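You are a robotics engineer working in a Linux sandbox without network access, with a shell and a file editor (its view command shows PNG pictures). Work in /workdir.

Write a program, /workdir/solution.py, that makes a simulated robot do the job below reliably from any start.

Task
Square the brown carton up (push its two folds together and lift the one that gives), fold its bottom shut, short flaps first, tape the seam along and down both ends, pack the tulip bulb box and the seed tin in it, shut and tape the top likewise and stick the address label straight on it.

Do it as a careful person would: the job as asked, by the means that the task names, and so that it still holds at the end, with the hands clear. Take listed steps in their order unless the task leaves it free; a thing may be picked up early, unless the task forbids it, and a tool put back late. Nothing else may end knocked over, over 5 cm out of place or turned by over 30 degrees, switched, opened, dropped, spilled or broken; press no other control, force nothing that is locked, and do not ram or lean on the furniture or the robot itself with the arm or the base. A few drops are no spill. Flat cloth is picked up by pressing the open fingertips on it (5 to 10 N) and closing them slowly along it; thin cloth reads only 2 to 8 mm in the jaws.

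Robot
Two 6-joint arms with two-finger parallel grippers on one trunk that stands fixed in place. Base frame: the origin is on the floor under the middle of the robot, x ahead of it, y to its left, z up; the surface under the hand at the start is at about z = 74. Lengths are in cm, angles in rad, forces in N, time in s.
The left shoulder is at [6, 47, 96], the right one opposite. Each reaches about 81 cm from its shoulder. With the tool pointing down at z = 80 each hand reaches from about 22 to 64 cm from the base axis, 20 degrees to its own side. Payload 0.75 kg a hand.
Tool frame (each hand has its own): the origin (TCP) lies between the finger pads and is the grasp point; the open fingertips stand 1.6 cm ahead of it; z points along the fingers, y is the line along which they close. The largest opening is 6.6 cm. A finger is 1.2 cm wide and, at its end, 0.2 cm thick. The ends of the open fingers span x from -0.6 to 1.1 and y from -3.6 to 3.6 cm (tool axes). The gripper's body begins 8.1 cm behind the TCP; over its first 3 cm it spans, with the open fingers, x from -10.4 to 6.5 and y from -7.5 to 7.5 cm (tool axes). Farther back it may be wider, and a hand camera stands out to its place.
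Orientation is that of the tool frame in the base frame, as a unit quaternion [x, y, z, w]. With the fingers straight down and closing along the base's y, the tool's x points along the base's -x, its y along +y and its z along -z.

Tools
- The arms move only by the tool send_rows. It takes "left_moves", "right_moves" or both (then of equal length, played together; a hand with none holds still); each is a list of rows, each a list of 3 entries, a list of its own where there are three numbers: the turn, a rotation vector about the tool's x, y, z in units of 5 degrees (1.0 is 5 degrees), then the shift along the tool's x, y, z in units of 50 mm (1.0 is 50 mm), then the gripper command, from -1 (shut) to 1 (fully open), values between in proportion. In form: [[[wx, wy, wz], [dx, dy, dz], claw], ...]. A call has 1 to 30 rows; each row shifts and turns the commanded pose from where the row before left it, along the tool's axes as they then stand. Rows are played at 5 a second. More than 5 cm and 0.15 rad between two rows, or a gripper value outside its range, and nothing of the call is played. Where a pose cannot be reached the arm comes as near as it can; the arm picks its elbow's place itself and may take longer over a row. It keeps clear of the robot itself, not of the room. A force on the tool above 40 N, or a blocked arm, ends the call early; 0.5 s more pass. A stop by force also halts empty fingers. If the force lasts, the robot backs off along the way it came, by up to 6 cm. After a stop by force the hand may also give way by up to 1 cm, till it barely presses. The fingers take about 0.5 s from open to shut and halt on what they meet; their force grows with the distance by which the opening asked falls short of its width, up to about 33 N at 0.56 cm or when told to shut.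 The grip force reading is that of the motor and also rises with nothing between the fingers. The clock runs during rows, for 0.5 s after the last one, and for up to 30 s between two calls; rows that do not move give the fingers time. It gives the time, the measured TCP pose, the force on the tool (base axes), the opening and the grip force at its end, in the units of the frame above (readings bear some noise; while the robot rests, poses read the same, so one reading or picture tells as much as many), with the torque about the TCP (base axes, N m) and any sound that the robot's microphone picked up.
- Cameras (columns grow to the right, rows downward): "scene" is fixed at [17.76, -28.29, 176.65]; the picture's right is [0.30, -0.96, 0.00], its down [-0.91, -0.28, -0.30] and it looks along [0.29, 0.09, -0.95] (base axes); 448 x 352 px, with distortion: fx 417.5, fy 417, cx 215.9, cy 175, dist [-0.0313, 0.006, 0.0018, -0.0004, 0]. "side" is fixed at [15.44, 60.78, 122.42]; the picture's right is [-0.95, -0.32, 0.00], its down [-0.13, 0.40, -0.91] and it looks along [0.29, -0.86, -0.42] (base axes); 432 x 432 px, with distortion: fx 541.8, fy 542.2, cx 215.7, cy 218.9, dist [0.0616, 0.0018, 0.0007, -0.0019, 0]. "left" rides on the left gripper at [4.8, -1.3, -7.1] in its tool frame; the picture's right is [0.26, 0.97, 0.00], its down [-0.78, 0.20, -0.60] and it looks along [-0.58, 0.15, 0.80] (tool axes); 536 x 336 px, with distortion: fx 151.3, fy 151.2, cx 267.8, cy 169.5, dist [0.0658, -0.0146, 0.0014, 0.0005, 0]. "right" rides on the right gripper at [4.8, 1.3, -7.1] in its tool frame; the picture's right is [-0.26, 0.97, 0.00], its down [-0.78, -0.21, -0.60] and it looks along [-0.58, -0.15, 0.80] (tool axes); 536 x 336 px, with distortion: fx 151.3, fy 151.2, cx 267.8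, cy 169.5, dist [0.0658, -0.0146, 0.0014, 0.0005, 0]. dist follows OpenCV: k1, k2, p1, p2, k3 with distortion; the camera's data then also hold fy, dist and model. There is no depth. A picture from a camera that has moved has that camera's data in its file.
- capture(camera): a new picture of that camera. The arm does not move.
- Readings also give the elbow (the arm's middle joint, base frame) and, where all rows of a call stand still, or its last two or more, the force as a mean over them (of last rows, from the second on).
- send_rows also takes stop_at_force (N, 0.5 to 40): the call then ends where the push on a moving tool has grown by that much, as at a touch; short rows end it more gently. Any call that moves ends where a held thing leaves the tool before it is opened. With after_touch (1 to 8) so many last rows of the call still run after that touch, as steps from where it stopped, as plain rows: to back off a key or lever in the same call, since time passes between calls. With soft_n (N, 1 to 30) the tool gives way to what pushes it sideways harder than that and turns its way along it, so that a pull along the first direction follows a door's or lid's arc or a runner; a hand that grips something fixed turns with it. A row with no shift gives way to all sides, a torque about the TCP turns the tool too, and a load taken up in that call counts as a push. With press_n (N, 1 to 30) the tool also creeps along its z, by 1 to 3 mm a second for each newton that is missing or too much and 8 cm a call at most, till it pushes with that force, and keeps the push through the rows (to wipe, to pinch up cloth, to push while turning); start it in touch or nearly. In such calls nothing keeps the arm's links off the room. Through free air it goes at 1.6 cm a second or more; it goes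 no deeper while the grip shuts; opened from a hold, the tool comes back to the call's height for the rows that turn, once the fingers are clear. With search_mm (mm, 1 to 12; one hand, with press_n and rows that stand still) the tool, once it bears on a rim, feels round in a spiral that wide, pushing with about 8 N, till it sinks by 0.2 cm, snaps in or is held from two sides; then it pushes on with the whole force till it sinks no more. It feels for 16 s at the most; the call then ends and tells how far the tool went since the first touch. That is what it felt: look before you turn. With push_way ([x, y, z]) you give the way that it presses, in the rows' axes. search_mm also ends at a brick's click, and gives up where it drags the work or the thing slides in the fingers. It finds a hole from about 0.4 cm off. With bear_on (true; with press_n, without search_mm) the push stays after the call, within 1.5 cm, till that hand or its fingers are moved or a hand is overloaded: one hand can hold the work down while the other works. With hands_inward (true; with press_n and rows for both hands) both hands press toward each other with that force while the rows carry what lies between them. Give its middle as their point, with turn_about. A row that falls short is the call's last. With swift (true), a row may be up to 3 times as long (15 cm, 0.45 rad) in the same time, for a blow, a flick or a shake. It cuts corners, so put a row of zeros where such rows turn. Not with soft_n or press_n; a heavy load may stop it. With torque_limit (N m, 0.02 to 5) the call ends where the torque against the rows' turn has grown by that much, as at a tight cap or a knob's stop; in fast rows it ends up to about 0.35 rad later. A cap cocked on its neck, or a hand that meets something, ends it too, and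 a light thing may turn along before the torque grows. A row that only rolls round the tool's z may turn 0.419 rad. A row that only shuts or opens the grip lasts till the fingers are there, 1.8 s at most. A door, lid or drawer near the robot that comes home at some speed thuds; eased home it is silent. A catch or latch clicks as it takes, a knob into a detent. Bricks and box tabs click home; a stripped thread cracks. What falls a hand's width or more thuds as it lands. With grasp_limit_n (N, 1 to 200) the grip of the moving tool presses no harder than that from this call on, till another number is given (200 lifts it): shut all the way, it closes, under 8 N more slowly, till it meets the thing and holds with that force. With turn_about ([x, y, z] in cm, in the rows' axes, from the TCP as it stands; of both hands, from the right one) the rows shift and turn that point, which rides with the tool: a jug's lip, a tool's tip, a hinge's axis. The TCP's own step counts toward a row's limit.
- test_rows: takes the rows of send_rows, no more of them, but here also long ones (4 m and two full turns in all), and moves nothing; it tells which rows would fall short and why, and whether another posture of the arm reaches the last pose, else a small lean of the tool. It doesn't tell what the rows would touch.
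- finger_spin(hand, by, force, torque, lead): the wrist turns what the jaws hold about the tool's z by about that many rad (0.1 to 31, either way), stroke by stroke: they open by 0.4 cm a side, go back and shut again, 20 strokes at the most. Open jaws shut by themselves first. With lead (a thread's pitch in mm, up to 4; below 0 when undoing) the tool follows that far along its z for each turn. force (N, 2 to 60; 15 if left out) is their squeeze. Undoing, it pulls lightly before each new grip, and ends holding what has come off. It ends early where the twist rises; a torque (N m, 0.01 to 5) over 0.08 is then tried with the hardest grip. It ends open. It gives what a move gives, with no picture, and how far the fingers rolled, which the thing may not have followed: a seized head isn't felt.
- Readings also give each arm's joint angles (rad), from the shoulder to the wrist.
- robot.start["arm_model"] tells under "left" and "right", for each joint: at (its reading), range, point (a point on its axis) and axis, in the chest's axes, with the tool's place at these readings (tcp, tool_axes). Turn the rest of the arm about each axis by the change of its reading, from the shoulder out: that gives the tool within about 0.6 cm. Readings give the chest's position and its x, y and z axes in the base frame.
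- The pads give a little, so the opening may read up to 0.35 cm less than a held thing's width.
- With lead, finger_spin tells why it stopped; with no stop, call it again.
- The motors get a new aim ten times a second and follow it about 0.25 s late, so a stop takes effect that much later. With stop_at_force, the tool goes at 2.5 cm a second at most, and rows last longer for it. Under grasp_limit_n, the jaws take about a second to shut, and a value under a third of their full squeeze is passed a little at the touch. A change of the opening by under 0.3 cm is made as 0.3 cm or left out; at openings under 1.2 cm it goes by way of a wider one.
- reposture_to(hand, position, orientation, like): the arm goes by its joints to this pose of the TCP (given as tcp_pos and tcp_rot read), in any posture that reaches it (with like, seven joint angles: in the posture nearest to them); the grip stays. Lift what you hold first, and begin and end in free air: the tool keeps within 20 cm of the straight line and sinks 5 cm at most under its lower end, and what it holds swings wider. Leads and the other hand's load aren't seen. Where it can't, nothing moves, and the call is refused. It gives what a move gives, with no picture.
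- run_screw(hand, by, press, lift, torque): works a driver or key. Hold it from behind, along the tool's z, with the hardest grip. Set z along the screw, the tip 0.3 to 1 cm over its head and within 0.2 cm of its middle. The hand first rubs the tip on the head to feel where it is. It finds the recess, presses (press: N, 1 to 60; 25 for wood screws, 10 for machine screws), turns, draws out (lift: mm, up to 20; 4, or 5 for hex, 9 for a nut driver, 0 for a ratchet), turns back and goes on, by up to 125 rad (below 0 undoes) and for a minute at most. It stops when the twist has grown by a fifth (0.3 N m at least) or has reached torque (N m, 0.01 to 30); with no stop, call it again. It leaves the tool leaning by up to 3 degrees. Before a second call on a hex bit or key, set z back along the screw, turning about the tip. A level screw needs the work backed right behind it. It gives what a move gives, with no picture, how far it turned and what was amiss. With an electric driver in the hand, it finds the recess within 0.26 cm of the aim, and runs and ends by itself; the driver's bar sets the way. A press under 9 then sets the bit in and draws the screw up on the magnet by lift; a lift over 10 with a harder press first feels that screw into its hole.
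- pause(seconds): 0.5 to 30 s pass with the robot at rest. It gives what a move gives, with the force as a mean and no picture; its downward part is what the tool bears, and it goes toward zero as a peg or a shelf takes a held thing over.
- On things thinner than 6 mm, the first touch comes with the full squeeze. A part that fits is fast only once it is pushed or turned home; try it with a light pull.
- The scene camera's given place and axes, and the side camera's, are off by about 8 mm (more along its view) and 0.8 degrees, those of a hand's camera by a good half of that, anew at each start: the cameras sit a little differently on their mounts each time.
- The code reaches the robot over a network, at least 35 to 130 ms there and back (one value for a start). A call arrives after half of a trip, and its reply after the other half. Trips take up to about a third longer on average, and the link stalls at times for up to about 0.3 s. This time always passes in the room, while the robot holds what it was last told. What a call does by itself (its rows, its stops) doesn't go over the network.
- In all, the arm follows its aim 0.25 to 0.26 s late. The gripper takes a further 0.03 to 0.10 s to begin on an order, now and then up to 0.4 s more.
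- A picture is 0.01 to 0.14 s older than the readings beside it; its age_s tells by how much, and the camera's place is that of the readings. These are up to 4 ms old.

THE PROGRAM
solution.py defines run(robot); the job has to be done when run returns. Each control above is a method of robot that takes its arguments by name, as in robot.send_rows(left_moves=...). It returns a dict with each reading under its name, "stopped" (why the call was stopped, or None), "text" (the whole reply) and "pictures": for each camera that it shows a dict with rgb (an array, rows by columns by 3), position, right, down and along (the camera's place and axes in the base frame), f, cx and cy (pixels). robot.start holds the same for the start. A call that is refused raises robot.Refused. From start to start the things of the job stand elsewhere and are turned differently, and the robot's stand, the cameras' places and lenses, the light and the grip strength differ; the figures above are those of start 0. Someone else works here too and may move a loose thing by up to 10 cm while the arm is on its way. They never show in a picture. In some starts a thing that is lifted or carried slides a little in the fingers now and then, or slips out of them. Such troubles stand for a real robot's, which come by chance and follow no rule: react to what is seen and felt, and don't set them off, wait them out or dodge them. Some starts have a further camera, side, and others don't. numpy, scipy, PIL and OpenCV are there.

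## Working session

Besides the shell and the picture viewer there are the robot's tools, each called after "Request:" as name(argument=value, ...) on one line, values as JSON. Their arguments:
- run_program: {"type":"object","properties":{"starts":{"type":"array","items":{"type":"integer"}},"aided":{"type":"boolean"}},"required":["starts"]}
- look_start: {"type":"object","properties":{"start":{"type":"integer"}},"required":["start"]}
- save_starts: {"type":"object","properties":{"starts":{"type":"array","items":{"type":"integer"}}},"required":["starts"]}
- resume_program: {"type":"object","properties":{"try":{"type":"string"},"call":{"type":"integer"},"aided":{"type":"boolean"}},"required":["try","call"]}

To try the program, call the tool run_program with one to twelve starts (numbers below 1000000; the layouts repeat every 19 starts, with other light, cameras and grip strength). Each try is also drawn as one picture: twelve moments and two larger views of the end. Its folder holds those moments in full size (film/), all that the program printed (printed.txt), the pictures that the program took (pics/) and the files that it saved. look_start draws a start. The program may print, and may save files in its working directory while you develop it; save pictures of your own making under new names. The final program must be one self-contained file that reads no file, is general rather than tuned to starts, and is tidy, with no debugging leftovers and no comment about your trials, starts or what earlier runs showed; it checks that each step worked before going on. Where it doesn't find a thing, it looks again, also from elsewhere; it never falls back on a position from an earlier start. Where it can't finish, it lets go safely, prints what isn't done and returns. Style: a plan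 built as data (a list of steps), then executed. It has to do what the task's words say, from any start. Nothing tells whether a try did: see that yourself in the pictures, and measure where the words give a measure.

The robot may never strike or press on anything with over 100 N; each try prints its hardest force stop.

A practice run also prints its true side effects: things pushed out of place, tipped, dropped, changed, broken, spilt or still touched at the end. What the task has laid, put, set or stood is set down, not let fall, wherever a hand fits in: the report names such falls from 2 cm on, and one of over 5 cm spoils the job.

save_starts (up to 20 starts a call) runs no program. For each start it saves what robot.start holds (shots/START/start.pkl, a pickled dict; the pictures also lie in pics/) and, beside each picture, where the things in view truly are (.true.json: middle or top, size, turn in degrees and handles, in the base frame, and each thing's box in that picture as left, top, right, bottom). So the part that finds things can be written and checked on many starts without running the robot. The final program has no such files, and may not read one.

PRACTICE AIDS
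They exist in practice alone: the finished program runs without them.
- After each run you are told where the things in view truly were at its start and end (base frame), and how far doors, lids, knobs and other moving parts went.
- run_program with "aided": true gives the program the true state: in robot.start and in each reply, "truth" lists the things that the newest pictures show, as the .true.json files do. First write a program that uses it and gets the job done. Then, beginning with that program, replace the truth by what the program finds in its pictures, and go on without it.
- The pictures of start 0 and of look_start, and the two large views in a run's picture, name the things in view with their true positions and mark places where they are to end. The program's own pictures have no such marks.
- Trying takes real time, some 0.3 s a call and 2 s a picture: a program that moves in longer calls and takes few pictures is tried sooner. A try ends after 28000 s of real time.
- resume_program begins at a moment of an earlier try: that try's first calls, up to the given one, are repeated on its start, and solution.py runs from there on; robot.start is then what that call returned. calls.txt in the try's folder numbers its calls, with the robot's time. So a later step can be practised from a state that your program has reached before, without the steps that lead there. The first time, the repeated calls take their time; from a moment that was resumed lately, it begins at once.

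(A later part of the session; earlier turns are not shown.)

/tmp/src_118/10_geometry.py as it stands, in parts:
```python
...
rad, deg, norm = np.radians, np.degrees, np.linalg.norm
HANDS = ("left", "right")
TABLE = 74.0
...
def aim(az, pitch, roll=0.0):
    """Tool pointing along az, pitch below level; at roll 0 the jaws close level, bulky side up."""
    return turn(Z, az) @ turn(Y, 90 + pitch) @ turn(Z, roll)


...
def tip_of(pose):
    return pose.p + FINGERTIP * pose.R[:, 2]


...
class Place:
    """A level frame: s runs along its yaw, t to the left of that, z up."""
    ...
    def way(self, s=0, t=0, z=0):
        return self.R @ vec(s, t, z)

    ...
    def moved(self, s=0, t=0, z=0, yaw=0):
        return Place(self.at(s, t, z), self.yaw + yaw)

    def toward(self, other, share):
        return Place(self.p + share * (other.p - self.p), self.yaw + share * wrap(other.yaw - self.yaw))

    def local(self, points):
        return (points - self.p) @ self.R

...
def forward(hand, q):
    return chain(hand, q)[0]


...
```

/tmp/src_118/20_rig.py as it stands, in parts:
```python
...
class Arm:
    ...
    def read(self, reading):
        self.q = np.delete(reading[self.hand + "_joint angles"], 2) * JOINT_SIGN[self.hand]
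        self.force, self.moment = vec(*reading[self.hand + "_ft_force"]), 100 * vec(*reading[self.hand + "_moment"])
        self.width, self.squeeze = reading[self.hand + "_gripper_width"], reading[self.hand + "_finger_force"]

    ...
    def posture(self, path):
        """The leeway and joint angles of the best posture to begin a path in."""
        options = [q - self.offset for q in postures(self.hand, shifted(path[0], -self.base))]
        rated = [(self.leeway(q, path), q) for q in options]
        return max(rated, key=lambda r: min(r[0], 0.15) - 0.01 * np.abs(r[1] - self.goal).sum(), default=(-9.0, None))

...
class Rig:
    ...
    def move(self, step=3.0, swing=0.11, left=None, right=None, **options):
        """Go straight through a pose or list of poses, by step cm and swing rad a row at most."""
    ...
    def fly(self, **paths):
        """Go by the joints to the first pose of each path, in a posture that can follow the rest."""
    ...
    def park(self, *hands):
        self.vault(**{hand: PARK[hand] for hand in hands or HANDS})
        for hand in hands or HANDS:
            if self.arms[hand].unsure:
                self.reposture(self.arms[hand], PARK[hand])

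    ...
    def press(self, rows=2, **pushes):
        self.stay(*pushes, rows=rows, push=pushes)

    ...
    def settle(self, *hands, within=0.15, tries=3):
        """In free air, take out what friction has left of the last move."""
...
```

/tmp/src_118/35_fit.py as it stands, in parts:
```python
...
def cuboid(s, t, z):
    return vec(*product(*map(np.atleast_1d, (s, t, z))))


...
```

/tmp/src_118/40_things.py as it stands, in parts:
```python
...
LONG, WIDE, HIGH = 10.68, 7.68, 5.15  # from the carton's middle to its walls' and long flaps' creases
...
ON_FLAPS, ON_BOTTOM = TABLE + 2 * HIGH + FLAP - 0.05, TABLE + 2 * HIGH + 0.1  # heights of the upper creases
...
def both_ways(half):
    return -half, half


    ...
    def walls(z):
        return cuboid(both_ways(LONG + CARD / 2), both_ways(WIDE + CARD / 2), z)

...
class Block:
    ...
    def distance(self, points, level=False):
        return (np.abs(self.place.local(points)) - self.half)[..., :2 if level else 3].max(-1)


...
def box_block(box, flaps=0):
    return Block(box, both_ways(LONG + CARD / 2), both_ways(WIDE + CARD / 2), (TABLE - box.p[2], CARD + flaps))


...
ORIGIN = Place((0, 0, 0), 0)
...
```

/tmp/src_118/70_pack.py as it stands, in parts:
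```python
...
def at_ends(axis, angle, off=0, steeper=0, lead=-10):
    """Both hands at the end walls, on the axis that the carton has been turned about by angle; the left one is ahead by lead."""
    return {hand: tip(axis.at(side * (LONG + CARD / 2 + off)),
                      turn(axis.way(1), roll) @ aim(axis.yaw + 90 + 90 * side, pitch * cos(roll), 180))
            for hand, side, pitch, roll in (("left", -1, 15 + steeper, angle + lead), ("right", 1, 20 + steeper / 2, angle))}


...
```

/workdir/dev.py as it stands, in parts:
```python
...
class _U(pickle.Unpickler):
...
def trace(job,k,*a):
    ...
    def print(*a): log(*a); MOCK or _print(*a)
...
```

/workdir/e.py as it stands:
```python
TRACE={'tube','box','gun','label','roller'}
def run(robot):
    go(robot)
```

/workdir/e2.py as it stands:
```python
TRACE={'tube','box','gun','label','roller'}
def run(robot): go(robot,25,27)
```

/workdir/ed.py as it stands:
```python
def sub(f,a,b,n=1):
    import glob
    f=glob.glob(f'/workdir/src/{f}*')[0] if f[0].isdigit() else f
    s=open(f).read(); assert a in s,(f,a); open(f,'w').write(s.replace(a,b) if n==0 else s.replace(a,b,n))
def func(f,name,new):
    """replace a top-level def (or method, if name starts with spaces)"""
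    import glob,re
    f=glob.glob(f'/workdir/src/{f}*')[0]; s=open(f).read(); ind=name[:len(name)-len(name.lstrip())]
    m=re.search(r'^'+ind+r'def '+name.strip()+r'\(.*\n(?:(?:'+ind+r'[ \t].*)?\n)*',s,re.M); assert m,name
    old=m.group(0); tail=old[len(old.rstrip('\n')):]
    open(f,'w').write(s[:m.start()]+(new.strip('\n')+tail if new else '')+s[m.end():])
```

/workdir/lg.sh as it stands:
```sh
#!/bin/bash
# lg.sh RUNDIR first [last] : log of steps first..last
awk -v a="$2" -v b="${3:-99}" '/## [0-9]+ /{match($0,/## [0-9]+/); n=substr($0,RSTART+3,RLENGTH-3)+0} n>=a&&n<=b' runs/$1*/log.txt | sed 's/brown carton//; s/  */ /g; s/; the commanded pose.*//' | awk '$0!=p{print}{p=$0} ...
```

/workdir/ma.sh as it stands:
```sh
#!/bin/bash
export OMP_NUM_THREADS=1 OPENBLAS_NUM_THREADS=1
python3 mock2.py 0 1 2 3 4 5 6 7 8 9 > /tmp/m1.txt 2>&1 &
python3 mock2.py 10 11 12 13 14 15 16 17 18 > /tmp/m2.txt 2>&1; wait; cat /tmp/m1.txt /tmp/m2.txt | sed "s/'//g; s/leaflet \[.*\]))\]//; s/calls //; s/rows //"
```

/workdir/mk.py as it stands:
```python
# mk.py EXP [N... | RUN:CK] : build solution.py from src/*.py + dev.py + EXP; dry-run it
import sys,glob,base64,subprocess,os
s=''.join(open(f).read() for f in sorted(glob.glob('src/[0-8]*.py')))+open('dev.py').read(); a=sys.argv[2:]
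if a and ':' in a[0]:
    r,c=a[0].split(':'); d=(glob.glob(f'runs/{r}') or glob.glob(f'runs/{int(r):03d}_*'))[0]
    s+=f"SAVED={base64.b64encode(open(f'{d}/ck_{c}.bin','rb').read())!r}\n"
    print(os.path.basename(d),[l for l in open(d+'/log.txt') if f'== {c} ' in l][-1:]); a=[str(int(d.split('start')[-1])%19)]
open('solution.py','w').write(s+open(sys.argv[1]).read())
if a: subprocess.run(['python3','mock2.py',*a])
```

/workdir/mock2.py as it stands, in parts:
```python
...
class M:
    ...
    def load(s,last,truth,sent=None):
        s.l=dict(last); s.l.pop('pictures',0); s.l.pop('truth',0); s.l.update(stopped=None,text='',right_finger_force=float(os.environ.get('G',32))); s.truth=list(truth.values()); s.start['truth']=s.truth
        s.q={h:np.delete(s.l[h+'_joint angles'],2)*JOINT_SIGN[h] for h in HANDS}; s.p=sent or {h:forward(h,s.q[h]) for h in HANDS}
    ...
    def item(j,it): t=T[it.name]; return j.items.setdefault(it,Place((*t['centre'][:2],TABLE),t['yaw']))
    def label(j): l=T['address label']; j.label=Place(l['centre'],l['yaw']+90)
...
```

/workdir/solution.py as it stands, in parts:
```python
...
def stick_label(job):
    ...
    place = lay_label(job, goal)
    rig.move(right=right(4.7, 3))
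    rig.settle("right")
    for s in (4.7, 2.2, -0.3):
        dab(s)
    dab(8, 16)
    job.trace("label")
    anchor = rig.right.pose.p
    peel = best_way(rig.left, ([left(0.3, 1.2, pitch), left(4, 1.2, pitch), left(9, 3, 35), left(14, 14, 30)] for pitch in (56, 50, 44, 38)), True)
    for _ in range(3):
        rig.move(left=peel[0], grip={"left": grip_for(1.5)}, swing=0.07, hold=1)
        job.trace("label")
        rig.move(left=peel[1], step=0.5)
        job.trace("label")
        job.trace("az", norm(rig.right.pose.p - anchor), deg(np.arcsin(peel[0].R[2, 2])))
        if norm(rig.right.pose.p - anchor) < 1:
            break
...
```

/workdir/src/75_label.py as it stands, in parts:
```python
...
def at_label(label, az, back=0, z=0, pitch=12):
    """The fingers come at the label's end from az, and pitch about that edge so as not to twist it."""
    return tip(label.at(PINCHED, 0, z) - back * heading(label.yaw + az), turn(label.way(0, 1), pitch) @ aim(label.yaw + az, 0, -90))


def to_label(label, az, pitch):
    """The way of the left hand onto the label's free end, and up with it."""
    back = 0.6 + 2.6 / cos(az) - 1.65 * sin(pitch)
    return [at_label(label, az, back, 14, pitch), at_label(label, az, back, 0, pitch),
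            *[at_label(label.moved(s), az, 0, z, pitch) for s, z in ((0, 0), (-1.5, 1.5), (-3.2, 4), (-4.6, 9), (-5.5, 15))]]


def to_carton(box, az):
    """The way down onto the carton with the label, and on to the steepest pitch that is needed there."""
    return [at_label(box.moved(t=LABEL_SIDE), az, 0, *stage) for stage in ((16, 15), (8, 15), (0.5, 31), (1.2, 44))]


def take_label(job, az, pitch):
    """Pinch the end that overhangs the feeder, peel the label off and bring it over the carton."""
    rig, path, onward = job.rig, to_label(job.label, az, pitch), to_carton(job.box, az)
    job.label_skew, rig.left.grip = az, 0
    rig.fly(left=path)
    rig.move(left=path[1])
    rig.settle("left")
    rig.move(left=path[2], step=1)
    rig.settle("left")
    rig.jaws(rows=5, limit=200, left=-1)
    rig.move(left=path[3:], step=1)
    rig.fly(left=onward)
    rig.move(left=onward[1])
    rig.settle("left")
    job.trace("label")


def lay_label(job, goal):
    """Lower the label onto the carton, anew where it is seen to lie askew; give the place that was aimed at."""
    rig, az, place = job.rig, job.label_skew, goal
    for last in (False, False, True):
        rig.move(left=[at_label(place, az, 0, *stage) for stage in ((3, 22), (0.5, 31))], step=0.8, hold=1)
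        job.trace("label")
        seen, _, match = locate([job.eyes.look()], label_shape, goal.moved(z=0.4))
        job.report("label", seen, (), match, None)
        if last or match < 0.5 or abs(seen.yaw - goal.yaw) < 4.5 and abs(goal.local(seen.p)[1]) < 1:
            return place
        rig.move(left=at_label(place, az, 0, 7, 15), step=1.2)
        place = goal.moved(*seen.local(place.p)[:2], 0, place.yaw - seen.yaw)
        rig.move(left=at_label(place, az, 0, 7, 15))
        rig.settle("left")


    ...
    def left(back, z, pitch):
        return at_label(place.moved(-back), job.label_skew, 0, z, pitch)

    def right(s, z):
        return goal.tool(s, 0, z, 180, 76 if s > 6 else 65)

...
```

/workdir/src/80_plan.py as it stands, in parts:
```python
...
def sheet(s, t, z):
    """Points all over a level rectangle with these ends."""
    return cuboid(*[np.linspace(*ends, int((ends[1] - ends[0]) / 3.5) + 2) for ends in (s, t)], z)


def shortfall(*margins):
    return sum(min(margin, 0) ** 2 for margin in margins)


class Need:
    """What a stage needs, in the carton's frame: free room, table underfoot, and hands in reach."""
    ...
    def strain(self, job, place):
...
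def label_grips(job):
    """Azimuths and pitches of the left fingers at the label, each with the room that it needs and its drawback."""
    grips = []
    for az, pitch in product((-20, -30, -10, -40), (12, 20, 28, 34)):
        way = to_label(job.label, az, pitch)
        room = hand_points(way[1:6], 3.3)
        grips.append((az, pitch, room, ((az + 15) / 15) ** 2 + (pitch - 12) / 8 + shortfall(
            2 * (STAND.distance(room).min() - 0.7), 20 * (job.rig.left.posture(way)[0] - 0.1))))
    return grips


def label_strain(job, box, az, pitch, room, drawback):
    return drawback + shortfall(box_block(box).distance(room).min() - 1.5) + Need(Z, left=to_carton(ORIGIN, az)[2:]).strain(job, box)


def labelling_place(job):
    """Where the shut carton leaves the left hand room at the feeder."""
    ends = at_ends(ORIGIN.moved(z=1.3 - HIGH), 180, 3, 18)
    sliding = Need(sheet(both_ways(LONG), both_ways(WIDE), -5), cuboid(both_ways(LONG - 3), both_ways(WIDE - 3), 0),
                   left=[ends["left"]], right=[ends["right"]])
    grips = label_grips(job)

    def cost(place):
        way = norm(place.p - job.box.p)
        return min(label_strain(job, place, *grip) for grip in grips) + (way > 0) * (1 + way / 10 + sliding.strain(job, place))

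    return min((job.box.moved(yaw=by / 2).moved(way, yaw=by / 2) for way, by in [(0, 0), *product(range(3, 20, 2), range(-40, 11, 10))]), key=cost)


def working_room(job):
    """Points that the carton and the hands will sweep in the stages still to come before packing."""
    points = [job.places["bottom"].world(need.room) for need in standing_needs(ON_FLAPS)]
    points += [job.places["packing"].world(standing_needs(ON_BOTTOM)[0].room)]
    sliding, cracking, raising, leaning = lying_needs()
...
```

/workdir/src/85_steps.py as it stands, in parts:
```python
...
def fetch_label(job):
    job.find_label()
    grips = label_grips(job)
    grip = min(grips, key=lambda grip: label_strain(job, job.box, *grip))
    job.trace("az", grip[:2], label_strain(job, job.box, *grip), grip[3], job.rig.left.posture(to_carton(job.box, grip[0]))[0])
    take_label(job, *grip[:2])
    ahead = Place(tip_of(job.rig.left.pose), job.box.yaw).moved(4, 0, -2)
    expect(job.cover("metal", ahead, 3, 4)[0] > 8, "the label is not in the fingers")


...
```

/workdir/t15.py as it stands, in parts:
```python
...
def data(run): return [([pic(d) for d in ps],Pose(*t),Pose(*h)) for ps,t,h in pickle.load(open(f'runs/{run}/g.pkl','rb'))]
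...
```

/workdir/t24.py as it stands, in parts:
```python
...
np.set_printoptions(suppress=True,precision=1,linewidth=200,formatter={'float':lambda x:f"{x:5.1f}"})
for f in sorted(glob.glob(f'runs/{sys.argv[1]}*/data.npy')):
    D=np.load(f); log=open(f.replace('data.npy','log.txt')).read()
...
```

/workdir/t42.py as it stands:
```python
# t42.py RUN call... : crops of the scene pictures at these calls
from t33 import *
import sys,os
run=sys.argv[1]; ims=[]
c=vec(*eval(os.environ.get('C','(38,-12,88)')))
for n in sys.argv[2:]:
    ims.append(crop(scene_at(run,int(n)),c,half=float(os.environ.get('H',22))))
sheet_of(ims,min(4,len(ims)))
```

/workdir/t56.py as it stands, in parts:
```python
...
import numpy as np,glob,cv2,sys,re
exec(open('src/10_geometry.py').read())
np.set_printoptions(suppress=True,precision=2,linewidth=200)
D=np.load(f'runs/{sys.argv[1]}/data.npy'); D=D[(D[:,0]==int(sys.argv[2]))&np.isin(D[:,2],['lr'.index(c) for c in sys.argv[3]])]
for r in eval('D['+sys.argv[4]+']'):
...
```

```bash
cd /workdir && cat > /tmp/p1.py <<'E'
from ed import *
sub('75','aim(label.yaw + az, 0, -90)','aim(label.yaw + az, 0, 90)')
sub('75','''    rig.fly(left=path)
''','''    rig.fly(left=path + onward)
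''')
sub('75','''    rig.fly(left=onward)
    rig.move(left=onward[1])
''','''    rig.move(left=onward[:2])
''')
sub('75','((16, 15), (8, 15)','((12, 15), (8, 15)')
sub('80','job.rig.left.posture(way)[0] - 0.1','job.rig.left.posture(way + to_carton(job.box, az)[:2])[0] - 0.1')
sub('85','job.rig.left.posture(to_carton(job.box, grip[0]))[0]','job.rig.left.posture(to_label(job.label, *grip[:2]) + to_carton(job.box, grip[0]))[0]')
E
PYTHONPATH=. python3 /tmp/p1.py; python3 mk.py e.py; P=1 ./ma.sh > /tmp/new.txt; sed 's/places.*az \[\(.*\)az \[/ \1 | /' /tmp/new.txt | sed 's/7.stand_carton r stand: 0.[0-9],*//' | cut -c1-330
```

```text
0 446 3187 15s { 25.take_label l box: 0.4}      7. -0.  0.] 0.0     | -30  12] 2.07 1.0 0.18    az 0.0 -41.56
1 446 3202 16s {}      6.97 -0.61  0.  ] -10.0     | -20  12] 0.22 0.11 0.15    az 0.0 -40.75
2 445 3172 16s {25.take_label l stand: 0.4}      5. -0.  0.] 0.0     | -20  12] 0.59 0.59 0.34    az 0.0 -51.17
3 430 3073 16s {}     0. 0. 0.] 0.0     | -20  12] 0.14 0.11 0.36    az 0.0 -51.17
4 415 2981 16s { 14.go r gun: 0.4}     0. 0. 0.] 0.0     | -20  12] 0.11 0.11 0.34    az 0.0 -51.17
5 400 2879 16s {}     10.96  0.96  0.  ] 10.0 Trouble with make room at the label feeder: the left hand cannot work at [31.  4. 93.]     | 10.96  0.96  0.  ] 10.0 Trouble with make room at the label feeder: the left hand cannot work at [31.  4. 93.] GAVE UP at 24
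6 430 3042 17s {}     0. 0. 0.] 0.0     | -20  20] 1.61 1.11 0.3    az 0.0 -51.17
7 430 3087 17s {}     0. 0. 0.] 0.0     | -20  12] 0.11 0.11 0.34    az 0.0 -51.17
8 430 3046 16s {}     0. 0. 0.] 0.0     | -30  12] 1.0 1.0 0.36    az 0.0 -45.89
9 416 3013 16s {}     0. 0. 0.] 0.0     | -20  12] 0.11 0.11 0.34    az 0.0 -51.17
10 431 3101 16s {}     0. 0. 0.] 0.0     | -20  12] 0.11 0.11 0.34    az 0.0 -51.17
11 447 3172 16s {2.carry l feeder: -0.1}     10.96  0.96  0.  ] 10.0     | -20  12] 0.11 0.11 0.24    az 0.0 -46.04
12 429 3035 15s {}     0. 0. 0.] 0.0     | -20  20] 1.11 1.11 0.32    az 0.0 -51.17
13 432 3077 16s {6.overbend_carton l feeder: 0.2, 10.shift_hold l room1: 0.01, 10.shift_hold l room2: 0.01, 12.shift_hold l room2: 0.01, 12.shift_hold l room1: 0.01}     0. 0. 0.] 0.0     | -20  28] 2.11 2.11 0.25    az 0.0 -51.17
14 430 3108 16s { 25.take_label l box: 0.6}     0. 0. 0.] 0.0     | -20  12] 0.86 0.11 0.34    az 0.0 -51.17
15 428 3135 16s {}     0. 0. 0.] 0.0     | -20  12] 0.11 0.11 0.38    az 0.0 -51.17
16 416 3123 16s {14.go l stand: 0.6, 14.turn_over l stand: 0.6}      2.99 -0.26  0.  ] -10.0     | -20  12] 0.11 0.11 0.33    az 0.0 -51.17
17 430 3039 17s {6.overbend_carton l feeder: 0.1, 14.go l feeder: -0.1, 14.turn_over l feeder: 0.0, 17.shift_carton l feeder: 0.2, 25.take_label l stand: 0.4}     0. 0. 0.] 0.0     | -10  34] 3.29 3.29 0.27    az 0.0 -54.73
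18 415 3020 16s { 25.take_label l box: 0.6}     0. 0. 0.] 0.0     | -30  28] 3.43 3.0 0.25    az 0.0 -45.89
```

```bash
cd /workdir && cat > /tmp/p1.py <<'E'
from ed import *
sub('80','shortfall(box_block(box).distance(room).min() - 1.5)','shortfall(2 * (box_block(box).distance(room).min() - 1.7))')
func('70','shift_carton','''
def squeezing(*stages):
    """The ways of both hands through places of the carton, each with a height and a gap to the end walls."""
    return {hand: [at_ends(place.moved(z=1.3 - HIGH + up), 180, off, 18 * (place.p[2] < ON_FLAPS))[hand] for place, up, off in stages]
            for hand in HANDS}


def shifting_ways(start, goal):
    return squeezing((start, 12, 3), (start, 0, 0), (goal, 0, 0), (goal, 12, 3))


def shift_carton(job, goal):
    """Squeeze the end walls and take the carton to a place, just clear of the table."""
    rig, start = job.rig, job.box
    weight = 1 + sum(item.weight for item, place in job.items.items() if place.p[2] > TABLE)
    rig.left.grip = rig.right.grip = 1
    rig.fly(**shifting_ways(start, goal))
    rig.move(**squeezing((start, 0, 2)))
    rig.settle(*HANDS, within=0.25)
    rig.move(step=0.8, **squeezing((start, 0, 0)))
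    rig.press(rows=3, left=start.way(13), right=start.way(-13))
    for share, up in ((0, 1), (0.5, 1), (1, 1), (1, -0.1)):
        place = start.toward(goal, share)
        rig.move(step=1.2 if up > 0 else 0.4, hold=1, **squeezing((place, up, 0)),
                 push={"left": place.way(13, 0, up * weight / 2), "right": place.way(-13, 0, up * weight / 2)})
    job.trace("box")
    rig.press(left=0 * Z, right=0 * Z)
    rig.move(**squeezing((goal, 0, 3), (goal, 12, 4)))
    rig.park()
    job.box = goal
''')
func('80','labelling_place','''
def labelling_place(job):
    """Where the shut carton leaves the left hand room at the feeder; it slides only lengthwise, on an arc."""
    ends = at_ends(ORIGIN.moved(z=1.3 - HIGH), 180, 3, 18)
    sliding = Need(sheet(both_ways(LONG), both_ways(WIDE), -5), cuboid(both_ways(LONG - 3), both_ways(WIDE - 3), 0),
                   left=[ends["left"]], right=[ends["right"]])
    box, grips = job.box, label_grips(job)

    def cost(place):
        return (min(label_strain(job, place, *grip) for grip in grips)
                + (place is not box) * (1 + norm(place.p - box.p) / 10 + sliding.strain(job, place)))

    def stiffness(place):
        return shortfall(*[20 * (job.rig.arms[hand].posture(way)[0] - 0.08) for hand, way in shifting_ways(box, place).items()])

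    places = [box.moved(yaw=by / 2).moved(way, yaw=by / 2) for way, by in product(range(3, 20, 2), range(-40, 11, 10))]
    return min([box] + sorted(places, key=cost)[:12], key=lambda place: cost(place) + (place is not box) * stiffness(place))
''')
E
PYTHONPATH=. python3 /tmp/p1.py; python3 mk.py e.py; P=1 ./ma.sh > /tmp/new.txt; sed 's/places.*az \[\(.*\)az \[/ \1 | /' /tmp/new.txt | sed 's/7.stand_carton r stand: 0.[0-9],*//' | cut -c1-230;  python3 mk.py e2.py 118_start90:25
```

```text
0 446 3188 16s { 25.take_label l box: -0.4}      6.97 -0.61  0.  ] -10.0     | -20  20] 19.55 1.11 0.15    az 0.0 -40.75
1 446 3202 17s {}      6.97 -0.61  0.  ] -10.0     | -20  12] 0.86 0.11 0.15    az 0.0 -40.75
2 445 3172 16s {25.take_label l stand: 0.4}      5. -0.  0.] 0.0     | -20  12] 0.59 0.59 0.34    az 0.0 -51.17
3 430 3073 16s {}     0. 0. 0.] 0     | -20  12] 0.66 0.11 0.36    az 0.0 -51.17
4 415 2981 16s { 14.go r gun: 0.4}     0. 0. 0.] 0     | -20  12] 0.11 0.11 0.34    az 0.0 -51.17
5 446 3169 16s { 25.take_label l box: 0.7}     7. 0. 0.] 0.0     | -20  28] 5.35 2.11 0.1    az 0.0 -51.17
6 430 3039 16s {}     0. 0. 0.] 0     | -30  20] 2.0 2.0 0.33    az 0.0 -45.89
7 430 3087 16s {}     0. 0. 0.] 0     | -20  12] 0.11 0.11 0.34    az 0.0 -51.17
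8 430 3046 15s {}     0. 0. 0.] 0     | -30  12] 1.0 1.0 0.36    az 0.0 -45.89
9 416 3013 15s {}     0. 0. 0.] 0     | -20  12] 0.11 0.11 0.34    az 0.0 -51.17
10 431 3101 16s {}     0. 0. 0.] 0     | -20  12] 0.11 0.11 0.34    az 0.0 -51.17
11 447 3172 17s {2.carry l feeder: -0.1}     10.96  0.96  0.  ] 10.0     | -20  12] 0.11 0.11 0.24    az 0.0 -46.04
12 429 3035 16s {}     0. 0. 0.] 0     | -20  20] 1.11 1.11 0.32    az 0.0 -51.17
13 432 3077 16s {6.overbend_carton l feeder: 0.2, 10.shift_hold l room1: 0.01, 10.shift_hold l room2: 0.01, 12.shift_hold l room2: 0.01, 12.shift_hold l room1: 0.01}     0. 0. 0.] 0     | -20  28] 2.22 2.11 0.25    az 0.0 -51.17
14 430 3105 16s {}     0. 0. 0.] 0     | -30  12] 1.0 1.0 0.32    az 0.0 -45.89
15 428 3135 16s {}     0. 0. 0.] 0     | -20  12] 0.11 0.11 0.38    az 0.0 -51.17
16 416 3123 15s {14.go l stand: 0.6, 14.turn_over l stand: 0.6}      2.99 -0.26  0.  ] -10.0     | -20  12] 0.11 0.11 0.33    az 0.0 -51.17
17 430 3039 16s {6.overbend_carton l feeder: 0.1, 14.go l feeder: -0.1, 14.turn_over l feeder: 0.0, 17.shift_carton l feeder: 0.2, 25.take_label l stand: 0.4}     0. 0. 0.] 0     | -10  34] 3.29 3.29 0.27    az 0.0 -54.73
18 432 3138 15s {}      4.98 -0.44  0.  ] -10.0     | -20  28] 2.22 2.11 0.14    az 0.0 -46.04
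14 calls 38 rows 174 1s {}
118_start90 ['== 25 call 687 t 1014\n']
```

Request:
resume_program(try="118_start90", call=687, aided=true)

```text
start 90: the program ran to its end; ended at 1086 s after 56 calls; force stops 0; side effects: none; picture: runs/120_start90/film.png
truly, at the start (base frame, cm): brown carton middle [37.4, -27.1, 74.2], turned -61.0 degrees; tulip bulb box middle [37.4, -5.8, 77.5], turned 174.0 degrees; brown carton inside top [33.5, -29.3, 81.8], turned -61.0 degrees; seed tin middle [35.1, 8.0, 77.7], turned -84.0 degrees; address label middle [53.0, -3.2, 81.5], turned -120.0 degrees; label feeder middle [55.2, -4.5, 77.7], turned -120.0 degrees; brown carton left top flap middle [43.4, -20.4, 74.8], turned to 0.0 degrees (shut 90.0, open 0.0); brown carton left wall middle [35.9, -24.5, 74.8], turned to 2.0 degrees (shut 90.0, open 0.0); brown carton front top flap middle [45.2, -22.9, 74.2], turned to 0.0 degrees (shut 90.0, open 0.0); brown carton left bottom flap middle [28.5, -28.6, 74.8], turned to 0.0 degrees (shut 90.0, open 0.0); brown carton front bottom flap middle [29.6, -31.4, 74.2], turned to 0.0 degrees (shut 90.0, open 0.0); brown carton back wall middle [44.6, -40.3, 75.1], turned to 178.0 degrees (shut 90.0, open 0.0); brown carton back bottom flap middle [36.8, -44.5, 75.1], turned to 0.0 degrees (shut 90.0, open 0.0); brown carton right wall middle [46.0, -42.9, 74.4], turned to 2.0 degrees (shut 90.0, open 0.0); brown carton right bottom flap middle [38.6, -47.0, 74.4], turned to -0.0 degrees (shut 90.0, open 0.0); brown carton back top flap middle [52.4, -36.0, 75.1], turned to 0.0 degrees (shut 90.0, open 0.0)
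truly, at the end (base frame, cm): brown carton middle [42.1, -8.5, 79.2], turned -68.0 degrees; address label middle [38.0, -10.1, 84.5], turned -157.0 degrees; red tape gun middle [41.0, -66.9, 76.9], turned 34.0 degrees
truly, parts that move: brown carton left top flap turns from 90 (shut) to 0 (open) degrees: 0 at the start, 0 to 90 on the way, 90 at the end; brown carton left wall turns from 90 (shut) to 0 (open) degrees: 2 at the start, 2 to 88.5 on the way, 88.5 at the end; brown carton front top flap turns from 90 (shut) to 0 (open) degrees: 0 at the start, 0 to 90.3 on the way, 90.3 at the end; brown carton left bottom flap turns from 90 (shut) to 0 (open) degrees: 0 at the start, 0 to 0 on the way, 0 at the end; brown carton front bottom flap turns from 90 (shut) to 0 (open) degrees: 0 at the start, 0 to 0 on the way, 0 at the end; brown carton back wall turns from 90 (shut) to 0 (open) degrees: 178 at the start, 91.5 to 178 on the way, 91.5 at the end; brown carton back bottom flap turns from 90 (shut) to 0 (open) degrees: 0 at the start, 0 to 0 on the way, 0 at the end; brown carton right wall turns from 90 (shut) to 0 (open) degrees: 2 at the start, 2 to 88.5 on the way, 88.5 at the end
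```

```bash
cd /workdir; W=150 ./lg.sh 120_start90 25 26; cat > t59.py <<'E'
# t59.py RUN step hands "x,y,z,yaw" [slice]: like t25 with a given frame
import numpy as np,glob,cv2,sys,re
exec(open('src/10_geometry.py').read())
np.set_printoptions(suppress=True,precision=1,linewidth=200,formatter={'float':lambda x:f"{x:.1f}"})
d=glob.glob(f'runs/{sys.argv[1]}*')[0]; D=np.load(d+'/data.npy'); x=eval(sys.argv[4]); B=Place(x[:3],x[3])
D=D[(D[:,0]==int(sys.argv[2]))&np.isin(D[:,2],['lr'.index(c) for c in sys.argv[3]])]
if len(sys.argv)>5: D=eval('D['+sys.argv[5]+']')
for r in D:
    h=HANDS[int(r[2])]; P,Q=forward(h,r[3:9]),forward(h,r[15:21])
    print(int(r[1]),h[0],B.local(tip_of(Q)),'e',(tip_of(P)-tip_of(Q))@B.R,'F',(-r[21:24]@B.R).round().astype(int))
E
python3 t59.py 120 26 lr "35,-11.1,84.4,-67" 12:24
```

```text
## 25 peel the label off the feeder
 see label (53.8,-2.9,-30) m=1.00 #688 err [0.8 0.3] 0
 az [-30 12] 1.0 1.0 0.31
 label [-0.8 2.4 5.8] 0 30 [87.7, 92.8]
 floor 45.6 2.4
== 26 call 703 t 1036
## 26 stick the label on
 label [0. 2.4 1. ] 0 2 [84.4, 86.4]
 see label (39.2,-9.7,-67) m=0.89 #708 err [1. 0.4] -1
 label [0.1 2.4 1. ] 0 0 [84.4, 86.4]
 label [0. 2.4 0.8] 0 0 [84.4, 86.0]
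 label [-0.1 2.4 0.1] 0 0 [84.4, 84.6]
 az 0.02 -45.89
 label [-0. 2.3 0.1] -1 0 [84.5, 84.5]
 see standing carton (35.9,-11.4,-67) [-0.8 90. 90. 90. 90. 0. 0. ] m=0.85 #743 | wall [-0.2 6.9 -5.2] 0.9
 see label (39.0,-9.8,-67) m=1.00 #743 err [1. 0.3] 0
== 27 call 743 t 1086
718 r [2.8 3.3 0.8] e [-0.1 0.0 0.0] F [  1   3 -15]
719 r [0.3 3.3 1.8] e [-0.2 -0.1 0.1] F [-1  6 -1]
720 r [0.3 3.3 0.7] e [-0.1 0.0 0.1] F [ 0  0 -2]
721 r [0.3 3.3 0.7] e [-0.1 0.1 0.0] F [ -1  -1 -16]
722 r [8.6 3.2 1.7] e [-0.2 -0.2 -0.1] F [ 1 -5  2]
723 r [8.6 3.3 0.6] e [-0.1 -0.0 0.3] F [-1  2 -1]
724 r [8.6 3.3 0.6] e [-0.0 -0.2 -0.1] F [  0   4 -12]
726 l [-3.7 4.4 1.2] e [-0.0 -0.1 -0.1] F [ 7  3 -2]
728 l [-7.4 4.4 1.2] e [0.0 -0.2 -0.3] F [-7 -2  1]
730 l [-17.6 4.4 13.7] e [0.0 -0.1 -0.1] F [-4 -2  2]
731 r [-1.9 3.3 1.8] e [-0.3 -0.2 -0.0] F [-2  4 -1]
732 r [-1.9 3.3 0.7] e [-0.3 -0.1 0.1] F [-1 -1 -2]
```

```bash
cd /workdir && python3 mk.py e2.py 118_start90:25 && sed -i 's/for pitch in (56, 50, 44, 38)/for pitch in (36,)/' solution.py
```

```text
14 calls 38 rows 174 1s {}
118_start90 ['== 25 call 687 t 1014\n']
```

Request:
resume_program(try="118_start90", call=687, aided=true)

```text
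start 90: the program ran to its end; ended at 1085 s after 56 calls; force stops 0; side effects: none; picture: runs/121_start90/film.png
truly, at the start (base frame, cm): brown carton middle [37.4, -27.1, 74.2], turned -61.0 degrees; tulip bulb box middle [37.4, -5.8, 77.5], turned 174.0 degrees; brown carton inside top [33.5, -29.3, 81.8], turned -61.0 degrees; seed tin middle [35.1, 8.0, 77.7], turned -84.0 degrees; address label middle [53.0, -3.2, 81.5], turned -120.0 degrees; label feeder middle [55.2, -4.5, 77.7], turned -120.0 degrees; brown carton left top flap middle [43.4, -20.4, 74.8], turned to 0.0 degrees (shut 90.0, open 0.0); brown carton left wall middle [35.9, -24.5, 74.8], turned to 2.0 degrees (shut 90.0, open 0.0); brown carton front top flap middle [45.2, -22.9, 74.2], turned to 0.0 degrees (shut 90.0, open 0.0); brown carton left bottom flap middle [28.5, -28.6, 74.8], turned to 0.0 degrees (shut 90.0, open 0.0); brown carton front bottom flap middle [29.6, -31.4, 74.2], turned to 0.0 degrees (shut 90.0, open 0.0); brown carton back wall middle [44.6, -40.3, 75.1], turned to 178.0 degrees (shut 90.0, open 0.0); brown carton back bottom flap middle [36.8, -44.5, 75.1], turned to 0.0 degrees (shut 90.0, open 0.0); brown carton right wall middle [46.0, -42.9, 74.4], turned to 2.0 degrees (shut 90.0, open 0.0); brown carton right bottom flap middle [38.6, -47.0, 74.4], turned to -0.0 degrees (shut 90.0, open 0.0); brown carton back top flap middle [52.4, -36.0, 75.1], turned to 0.0 degrees (shut 90.0, open 0.0)
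truly, at the end (base frame, cm): brown carton middle [42.1, -8.3, 79.2], turned -67.0 degrees; address label middle [38.2, -9.9, 84.5], turned -157.0 degrees; red tape gun middle [41.0, -66.9, 76.9], turned 34.0 degrees
truly, parts that move: brown carton left top flap turns from 90 (shut) to 0 (open) degrees: 0 at the start, 0 to 90 on the way, 90 at the end; brown carton left wall turns from 90 (shut) to 0 (open) degrees: 2 at the start, 2 to 88.5 on the way, 88.5 at the end; brown carton front top flap turns from 90 (shut) to 0 (open) degrees: 0 at the start, 0 to 90.3 on the way, 90.3 at the end; brown carton left bottom flap turns from 90 (shut) to 0 (open) degrees: 0 at the start, 0 to 0 on the way, 0 at the end; brown carton front bottom flap turns from 90 (shut) to 0 (open) degrees: 0 at the start, 0 to 0 on the way, 0 at the end; brown carton back wall turns from 90 (shut) to 0 (open) degrees: 178 at the start, 91.5 to 178 on the way, 91.5 at the end; brown carton back bottom flap turns from 90 (shut) to 0 (open) degrees: 0 at the start, 0 to 0 on the way, 0 at the end; brown carton right wall turns from 90 (shut) to 0 (open) degrees: 2 at the start, 2 to 88.5 on the way, 88.5 at the end
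```

```bash
cd /workdir; W=150 ./lg.sh 121_start90 26 26; python3 t59.py 121 26 l "35,-11.1,84.4,-67" 0:5; W=210 ./lg.sh 118_start97 6 9 | grep -v "^ [lr] tip" | head -24
```

```text
## 26 stick the label on
 label [-0. 2.6 1. ] 0 0 [84.4, 86.4]
 see label (39.3,-9.6,-67) m=0.85 #708 err [1. 0.4] -1
 label [0.1 2.6 1. ] -1 0 [84.4, 86.4]
 label [-0.1 2.6 0.6] -1 5 [84.4, 85.6]
 label [-0.1 2.6 0.1] -1 0 [84.4, 84.5]
 az 0.04 -30.6
 label [-0.1 2.5 0.1] -1 0 [84.5, 84.5]
 see standing carton (36.0,-11.3,-67) [-0.9 90. 90. 90. 90. 0. 0. ] m=0.86 #743 | wall [-0.3 6.8 -5.2] 0.2
 see label (39.2,-9.6,-66) m=1.00 #743 err [1. 0.3] 1
== 27 call 743 t 1085
706 l [-3.6 4.6 0.2] e [0.2 0.3 0.7] F [ 7  3 -5]
726 l [-3.9 4.6 1.0] e [0.0 0.1 -0.1] F [-1  0  3]
728 l [-7.6 4.5 0.9] e [-0.1 -0.0 -0.1] F [-6 -2  2]
730 l [-17.6 4.4 13.7] e [-0.2 -0.3 0.1] F [-5 -2  0]
738 l [-18.5 3.9 21.2] e [-0.2 -0.2 -0.5] F [-2  0  2]
## 6 square the carton up
 see lying carton (30.9,-7.1,-89) [21.7] m=0.87 #155 | c=[ 30.8 -24.8 77.1] yaw=-89 ez=0.00 a=[1. 0.02 0. ] front err [0.3 0.1] -0.2
 [ 162 ["stopped in row 7 (left hand): the force on the tool changed by as much as was asked
 leftW=21 c=[ 30.8 -24.8 77.1] yaw=-89 ez=0.00 a=[1. 0.02 0. ]
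 leftW=48 c=[ 30.9 -21.8 80.8] yaw=-89 ez=0.06 a=[1. 0.02 0. ]
 leftW=98 c=[ 30.7 -16.1 81.8] yaw=-89 ez=0.00 a=[1. 0.02 0. ]
 [ 174 ["stopped in row 11 (right hand): the force on the tool changed by as much as was asked
 leftW=135 c=[ 30.6 -20.1 79.6] yaw=-89 ez=0.00 a=[1. 0.01 0. ]
 see lying carton (30.8,-13.7,-89) [88.] m=0.85 #191 | c=[ 30.7 -24.7 81.9] yaw=-89 ez=0.00 a=[1. 0.02 0. ] front err [0.3 0.3] -0.3
== 7 call 191 t 319
## 7 stand the carton bottom up
 see lying carton (30.8,-13.7,-89) [88.1] m=0.87 #198 | c=[ 30.7 -24.7 81.9] yaw=-89 ez=0.00 a=[1. 0.02 0. ] front err [0.3 0.3] -0.3
 pinch [18 0] 1.8
 see standing carton (32.4,-10.5,-67) [12. -0.2 4.4 1.6 -1.5 -0. 0. ] m=0.89 #214 | wall [-1.4 -8.1 -5.2] -0.3
== 8 call 214 t 362
## 8 fold the bottom's short flaps
 see standing carton (32.4,-10.5,-67) [12.1 -0.2 4.4 1.5 -1.5 -0. 0. ] m=0.89 #214 | wall [-1.5 -8.1 -5.2] -0.3
 frontB=-4 leftW=80 c=[ 33.4 -13.2 86.8] yaw=-69 ez=-0.01 a=[-0.02 0. -1. ]
 see standing carton (33.9,-13.0,-69) [ 9.7 -0.1 3.1 1.7 0.1 -0. 0. ] m=0.83 #228 | wall [-1.3 -8.1 -5.2] -0.4
 backB=-7 frontB=-20 leftB=22 leftW=40 rightB=11 c=[ 33.9 -13.1 86.6] yaw=-37 ez=0.00 a=[ 0. 0. -1.]
 frontB=-9 leftB=9 leftW=40 c=[ 33.7 -12.8 86.7] yaw=-175 ez=0.00 a=[ 0. 0. -1.]
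 see standing carton (35.3,-26.7,-97) [ 3.1 -0. -0.3 53. 53. 0. -0. ] m=0.33 #244 | frontB=-8 leftB=9 leftW=66 c=[ 35. -23.6 86.6] yaw=-13 ez=0.00 a=[ 0. 0. -1.] wall [ 3.7 -4.4 -5.2] -83.6
 see standing carton (28.3,-26.7,-87) [ 4.5 0. 0. 53. 53. -0. 0.1] m=0.59 #250 | frontB=-8 leftB=9 leftW=66 c=[ 35. -23.6 86.6] yaw=-13 ez=0.00 a=[ 0. 0. -1.] wall [ 3.3 2. -5.2] -74.2
== 9 call 250 t 417
```

```bash
cd /workdir && cat > /tmp/p1.py <<'E'
from ed import *
sub('75','(0.5, 31), (1.2, 44))','(0.8, 31), (1.2, 38))')
sub('75','((3, 22), (0.5, 31))','((3, 22), (0.7, 31))')
E
PYTHONPATH=. python3 /tmp/p1.py; for d in runs/11[568]_*; do echo -n "$(basename $d) "; ./lg.sh $(basename $d) 7 8 | grep "see standing\|pinch\|see lying" | sed 's/.*carton (\([^)]*\)) \[ *\([-0-9.]*\).*/\2/; s/ pinch //' | tr '\n' ' '; ./lg.sh $(basename $d) 8 8 | grep -v see | grep -o "leftW=[0-9]*" | tr '\n' ' ' | sed 's/leftW=/W/g'; echo; done | cut -c1-100; sed -n '/^def stand_carton/,$p' src/55_square.py; sed -n '/^def standing_up/,/^def stand_carton/p' src/55_square.py;  sed -n 1,60p src/60_close.py
```

```text
115_start32 89.1 [ 23 -30] 27.9 2.2 2.2 3.2 W88 W88 
115_start36 88.3 [13 0] 1.3 1. 1. 1.9 W88 W88 
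115_start50 88.4 [18 0] 1.8 2.5 2.5 3.8 W88 W88 
115_start52 88.7 [18 0] 1.8 2.2 2.2 3.8 W88 W88 
115_start58 102.4 [13 0] 1.3 3.5 3.5 3.4 W88 W88 
115_start59 87.5 [18 0] 1.8 2.2 2.2 2. W87 W87 
115_start60 88.8 [13 0] 1.3 1.3 1.3 2.3 W88 W88 
115_start61 83.4 [13 0] 1.3 2.4 2.4 3. W88 W88 
115_start62 88.2 [13 0] 1.3 1.4 1.4 3.2 W88 W88 
115_start63 88.3 [18 0] 1.8 1.8 1.8 3.2 W88 W88 
115_start64 90.8 [13 0] 1.4 1.4 1.3 1.8 W88 W88 
115_start65 87.7 [13 0] 1.3 2.4 2.4 3.1 W88 W88 
116_start32 88.5 [23 0] 12.0 4. 4. 4.8 W86 W88 
116_start36 88.2 [13 0] 1.3 0.9 1.1 1.6 W89 W88 
116_start59 
116_start62 88. [13 0] 1.3 1.6 1.6 3. W88 W88 
116_start64 90.1 [18 0] 1.8 1.7 1.7 1.8 W88 W88 
116_start68 95.8 [18 0] 1.8 3.1 3.1 2.4 W88 W88 
116_start70 87.4 [23 0] 12.9 1.8 1.8 2.5 W88 W88 
116_start72 88.1 [13 0] 1.3 1.6 1.6 2.4 W88 W88 
116_start74 87.3 [13 0] 1.3 2.6 2.6 2.4 W88 W89 
116_start75 87.9 [13 0] 1.3 1.7 1.7 2.8 W88 W88 
116_start77 88.3 [13 0] 1.3 1.2 1.2 1.7 W88 W89 
116_start78 87.1 [18 0] 1.8 2.6 2.5 3.2 W87 W88 
118_start79 86.6 [13 0] 1.3 1.3 1.3 2.4 W88 W88 
118_start81 88.8 [13 0] 1.3 1.6 1.6 3.1 W88 W88 
118_start83 87.7 [18 0] 1.8 6.6 6.6 5.2 W83 W88 
118_start84 90.4 [13 0] 1.7 1.6 1.6 2.4 W88 W88 
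118_start87 88.1 [18 0] 1.8 2.3 2.1 1.8 W88 W88 
118_start89 82. [23 0] 3.7 1.8 1.9 1.6 W89 W89 
118_start90 90.7 [13 0] 1.3 1.7 1.7 2.6 W87 W88 
118_start92 88.2 [13 0] 1.3 0.6 0.7 0.9 W88 W88 
118_start93 100.7 2.8 90.6 [13 0] 1.3 1.7 1.7 3.1 W88 W88 
118_start94 89.5 [13 0] 1.3 0.6 0.6 1.3 W88 W88 
118_start96 86.3 [13 0] 1.3 2. 2.1 2.5 W88 W88 
118_start97 88.1 [18 0] 1.8 12. 12.1 9.7 3.1 4.5 W80 W40 W40 
def stand_carton(job, goal, pitch, swivel):
    """Pinch a bottom flap, let the carton hang from it, and set it down on its top flaps."""
    rig, top = job.rig, top_wall(job.flat, job.angle)
    approach, way = to_near_flap(top, pitch, swivel), standing_up(top, goal, pitch, swivel)
    rig.right.grip = 1
    rig.fly(right=approach + way)
    rig.move(right=approach[1])
    rig.settle("right")
    rig.move(right=approach[2:], step=1.5)
    for limit in (15, 200):
        if rig.right.width > 0.8:
            rig.jaws(rows=6, limit=limit, right=-1)
    job.trace("hands")
    rig.move(right=way[:4], push={"right": 0.9 * Z})
    rig.settle("right")
    rig.move(right=way[4], step=0.7, hold=1, push={"right": 0 * Z})
    job.trace("hands")
    rig.jaws(right=0)
    rig.move(right=way[5])
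    rig.park()
    job.box = goal
def standing_up(top, goal, pitch, swivel):
    """The way of the pinched flap from the lying carton to the one that stands on its top flaps."""
    def hand(place, z, pitch):
        return tip(place.at(z=z), aim(place.yaw + 90, pitch, -90) @ turn(Y, swivel))

    start, end = top.moved(t=-HIGH - pinch_offset(swivel)), goal.moved(t=WIDE, z=pinch_offset(swivel))
    return [hand(start, 11, pitch), hand(start.toward(end, 0.4), 15, 42), hand(end.moved(t=-3), 10, 72),
            hand(end, 3.5, 87), hand(end, -0.3, 87), hand(end, 8, 80)]


def stand_carton(job, goal, pitch, swivel):


# ---------------------------------------------------------------- folding an end shut

def beside_flap(angle, radius, off):
    """How far inward and up from its crease a point lies that is off the outside of a bent flap."""
    return radius * sin(angle) - off * cos(angle), radius * cos(angle) + off * sin(angle)


def at_short_flap(box, side, angle, az, pitch, off=0.4, up=0):
    inward, z = beside_flap(angle, np.interp(angle, (30, 75, 135, 160), (6.3, 4.0, 3.5, 3.3)), off)
    return box.tool(side * (LONG - inward), 0, z - 0.4 + up, 90 + 90 * side + az, pitch, 90 * side)


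def at_far_flap(box, angle, off=0.5, back=0):
    inward, z = beside_flap(angle, np.interp(angle, (30, 90), (6.2, 5.5)), off)
    flat = np.interp(angle, (30, 85), (0, 1))  # at first, the finger's shank keeps off the flap's corner
    pose = box.tool(-5.2 - back, WIDE - inward, z, 14 * flat - 41, 26, -13 * flat)
    return shifted(pose, 3.4 * pose.R[:, 1])


def across_seam(box):
    return box.tool(6.6, -1, 0.4, -35, 28)


def round_gun(box):
    return box.tool(5.5, 9.5, 0.4, -18, 28)


def beside_seam(box):
    return box.tool(1, 5.7, 0.4, -42, 28)


def crease_short_flaps(job):
    """Fold both short flaps in at once, so that the pushes cancel; the spread fingertips keep the walls square."""
    rig, box = job.rig, job.box

    def hand(side, angle, off=0.5, up=0):
        inward, z = beside_flap(angle, np.interp(angle, (60, 96), (6.2, 4.6)), off)
        return box.tool(side * (LONG - inward), 0, z - 0.4 + up, 90 + 90 * side, 60)

    def go(*stages, push=0, **options):
        rig.move(left=[hand(-1, *stage) for stage in stages], right=[hand(1, *stage) for stage in stages],
                 push={"left": box.way(push), "right": box.way(-push)}, **options)

    rig.left.grip = rig.right.grip = 1
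    rig.fly(**{name: [hand(side, 0, 3, 8), hand(side, 0, 2), hand(side, 96)] for name, side in zip(HANDS, (-1, 1))})
    go((0, 2))
    rig.settle(*HANDS)
    go((0, 0.8), step=1.3)
    go((16,), push=3, step=1)
    go((32,), (48,), push=2.5, step=1)
    job.trace("box")
    go((64,), (80,), (96,), step=1, hold=5)
    job.trace("box")
    go((60, 1), (40, 2.5, 2), (0, 4, 10), step=2)


def pin_short_flaps(job):
    """Overbend the right short flap, hold the left one, and wedge the right fingers between their tips."""
```

```bash
cd /workdir && for s in 97 83 87; do W=200 ./lg.sh 118_start$s 7 7 | tail -4|head -3; grep places runs/118_start$s/log.txt | cut -c1-150; done; python3 t59.py 118_start97 7 r "34.1,-13.3,91.8,-69"; C="(33,-14,85)" H=26 python3 t42.py 118_start97 198 214 228 244
```

```text
 l tip [ 20.5 40.6 104.3] err [-0.08 -0.03 0.02] [-0.2 -0.3 -0.1] F [-0. -1. 2.] w 6.58
 r tip [ 41.3 -10.5 92.8] err [-1.7 1.3 -1.62] [-0.6 1.7 1.8] F [1. 2. 4.] w 0.31
 see standing carton (32.4,-10.5,-67) [12. -0.2 4.4 1.6 -1.5 -0. 0. ] m=0.89 #214 | wall [-1.4 -8.1 -5.2] -0.3
   places {'gun': '(31.0,-54.5,-1)', 'flat': '(32.0,-8.0,-92)', 'bottom': '(34.1,-13.3,-69)', 'packing': '(31.9,-6.0,-80)', 'top': '(34.7,-11.9,-72)'}
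 l tip [ 19.8 40.6 104.3] err [-0.32 0.01 -0.02] [-0.2 0.4 -0.1] F [1. 1. 2.] w 6.6
 r tip [44. -8.1 92.8] err [ 0.22 -0.01 0.33] [ 0.1 -0.1 0. ] F [4. 2. 9.] w 0.26
 see standing carton (37.1,-10.6,-62) [ 6.6 0. 2.1 1.5 -1. 0.1 0. ] m=0.89 #218 | wall [-0.8 -8.1 -5.2] 0.3
   places {'gun': '(28.5,-53.2,18)', 'flat': '(32.0,2.0,-87)', 'bottom': '(37.2,-11.7,-62)', 'packing': '(37.3,-3.0,-66)', 'top': '(39.3,-10.6,-60)'} 
 l tip [ 20.5 41.3 104.4] err [-0.26 -0.02 -0.14] [-0. 0.2 -0.3] F [ 0. -0. 1.] w 6.56
 r tip [ 41.3 -10.5 92.8] err [0.03 0.3 0.65] [ 0.7 -0.2 -0.5] F [1. 1. 3.] w 0.27
 see standing carton (33.8,-12.2,-70) [ 2.3 0.4 1. 0.6 -0.5 -0. 0.2] m=0.92 #229 | wall [-0.2 -7.7 -5.2] -0.3
   places {'gun': '(30.7,-68.1,9)', 'flat': '(34.0,-12.0,-90)', 'bottom': '(34.1,-13.3,-69)', 'packing': '(32.8,-5.6,-79)', 'top': '(34.7,-11.9,-72)'}
199 r [4.6 -20.1 13.0] e [0.1 -0.1 -0.1] F [ 1  0 -1]
200 r [3.5 -20.1 10.5] e [0.1 -0.1 0.0] F [ 1  0 -2]
201 r [2.9 -20.1 1.0] e [0.0 -0.1 0.0] F [ 1  1 -2]
202 r [5.3 -12.7 -1.2] e [-0.1 -0.1 -0.0] F [ 2  0 -3]
203 r [5.3 -12.7 -1.2] e [-0.0 0.0 0.0] F [ 3  1 -3]
204 r [0.0 7.7 4.8] e [3.2 1.4 1.6] F [-13   5 -14]
205 r [0.0 7.7 4.8] e [2.5 0.9 0.1] F [-12   2 -17]
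206 r [0.0 7.7 4.8] e [1.4 0.7 0.6] F [ -7  -2 -16]
207 r [0.0 7.7 4.8] e [1.5 0.7 -0.0] F [ -9  -1 -19]
208 r [0.0 7.7 1.0] e [-1.8 -1.1 -1.6] F [ 2 -2 -4]
209 r [0.0 7.7 1.0] e [-1.6 -1.0 -1.9] F [ 0 -2 -2]
210 r [0.0 7.7 9.4] e [-1.5 -0.7 -1.9] F [ 1 -1  4]
211 r [0.4 7.1 14.2] e [-0.2 0.0 -0.2] F [0 0 2]
212 r [37.5 -31.4 14.2] e [-0.2 -0.2 0.3] F [-2  0 -2]
```

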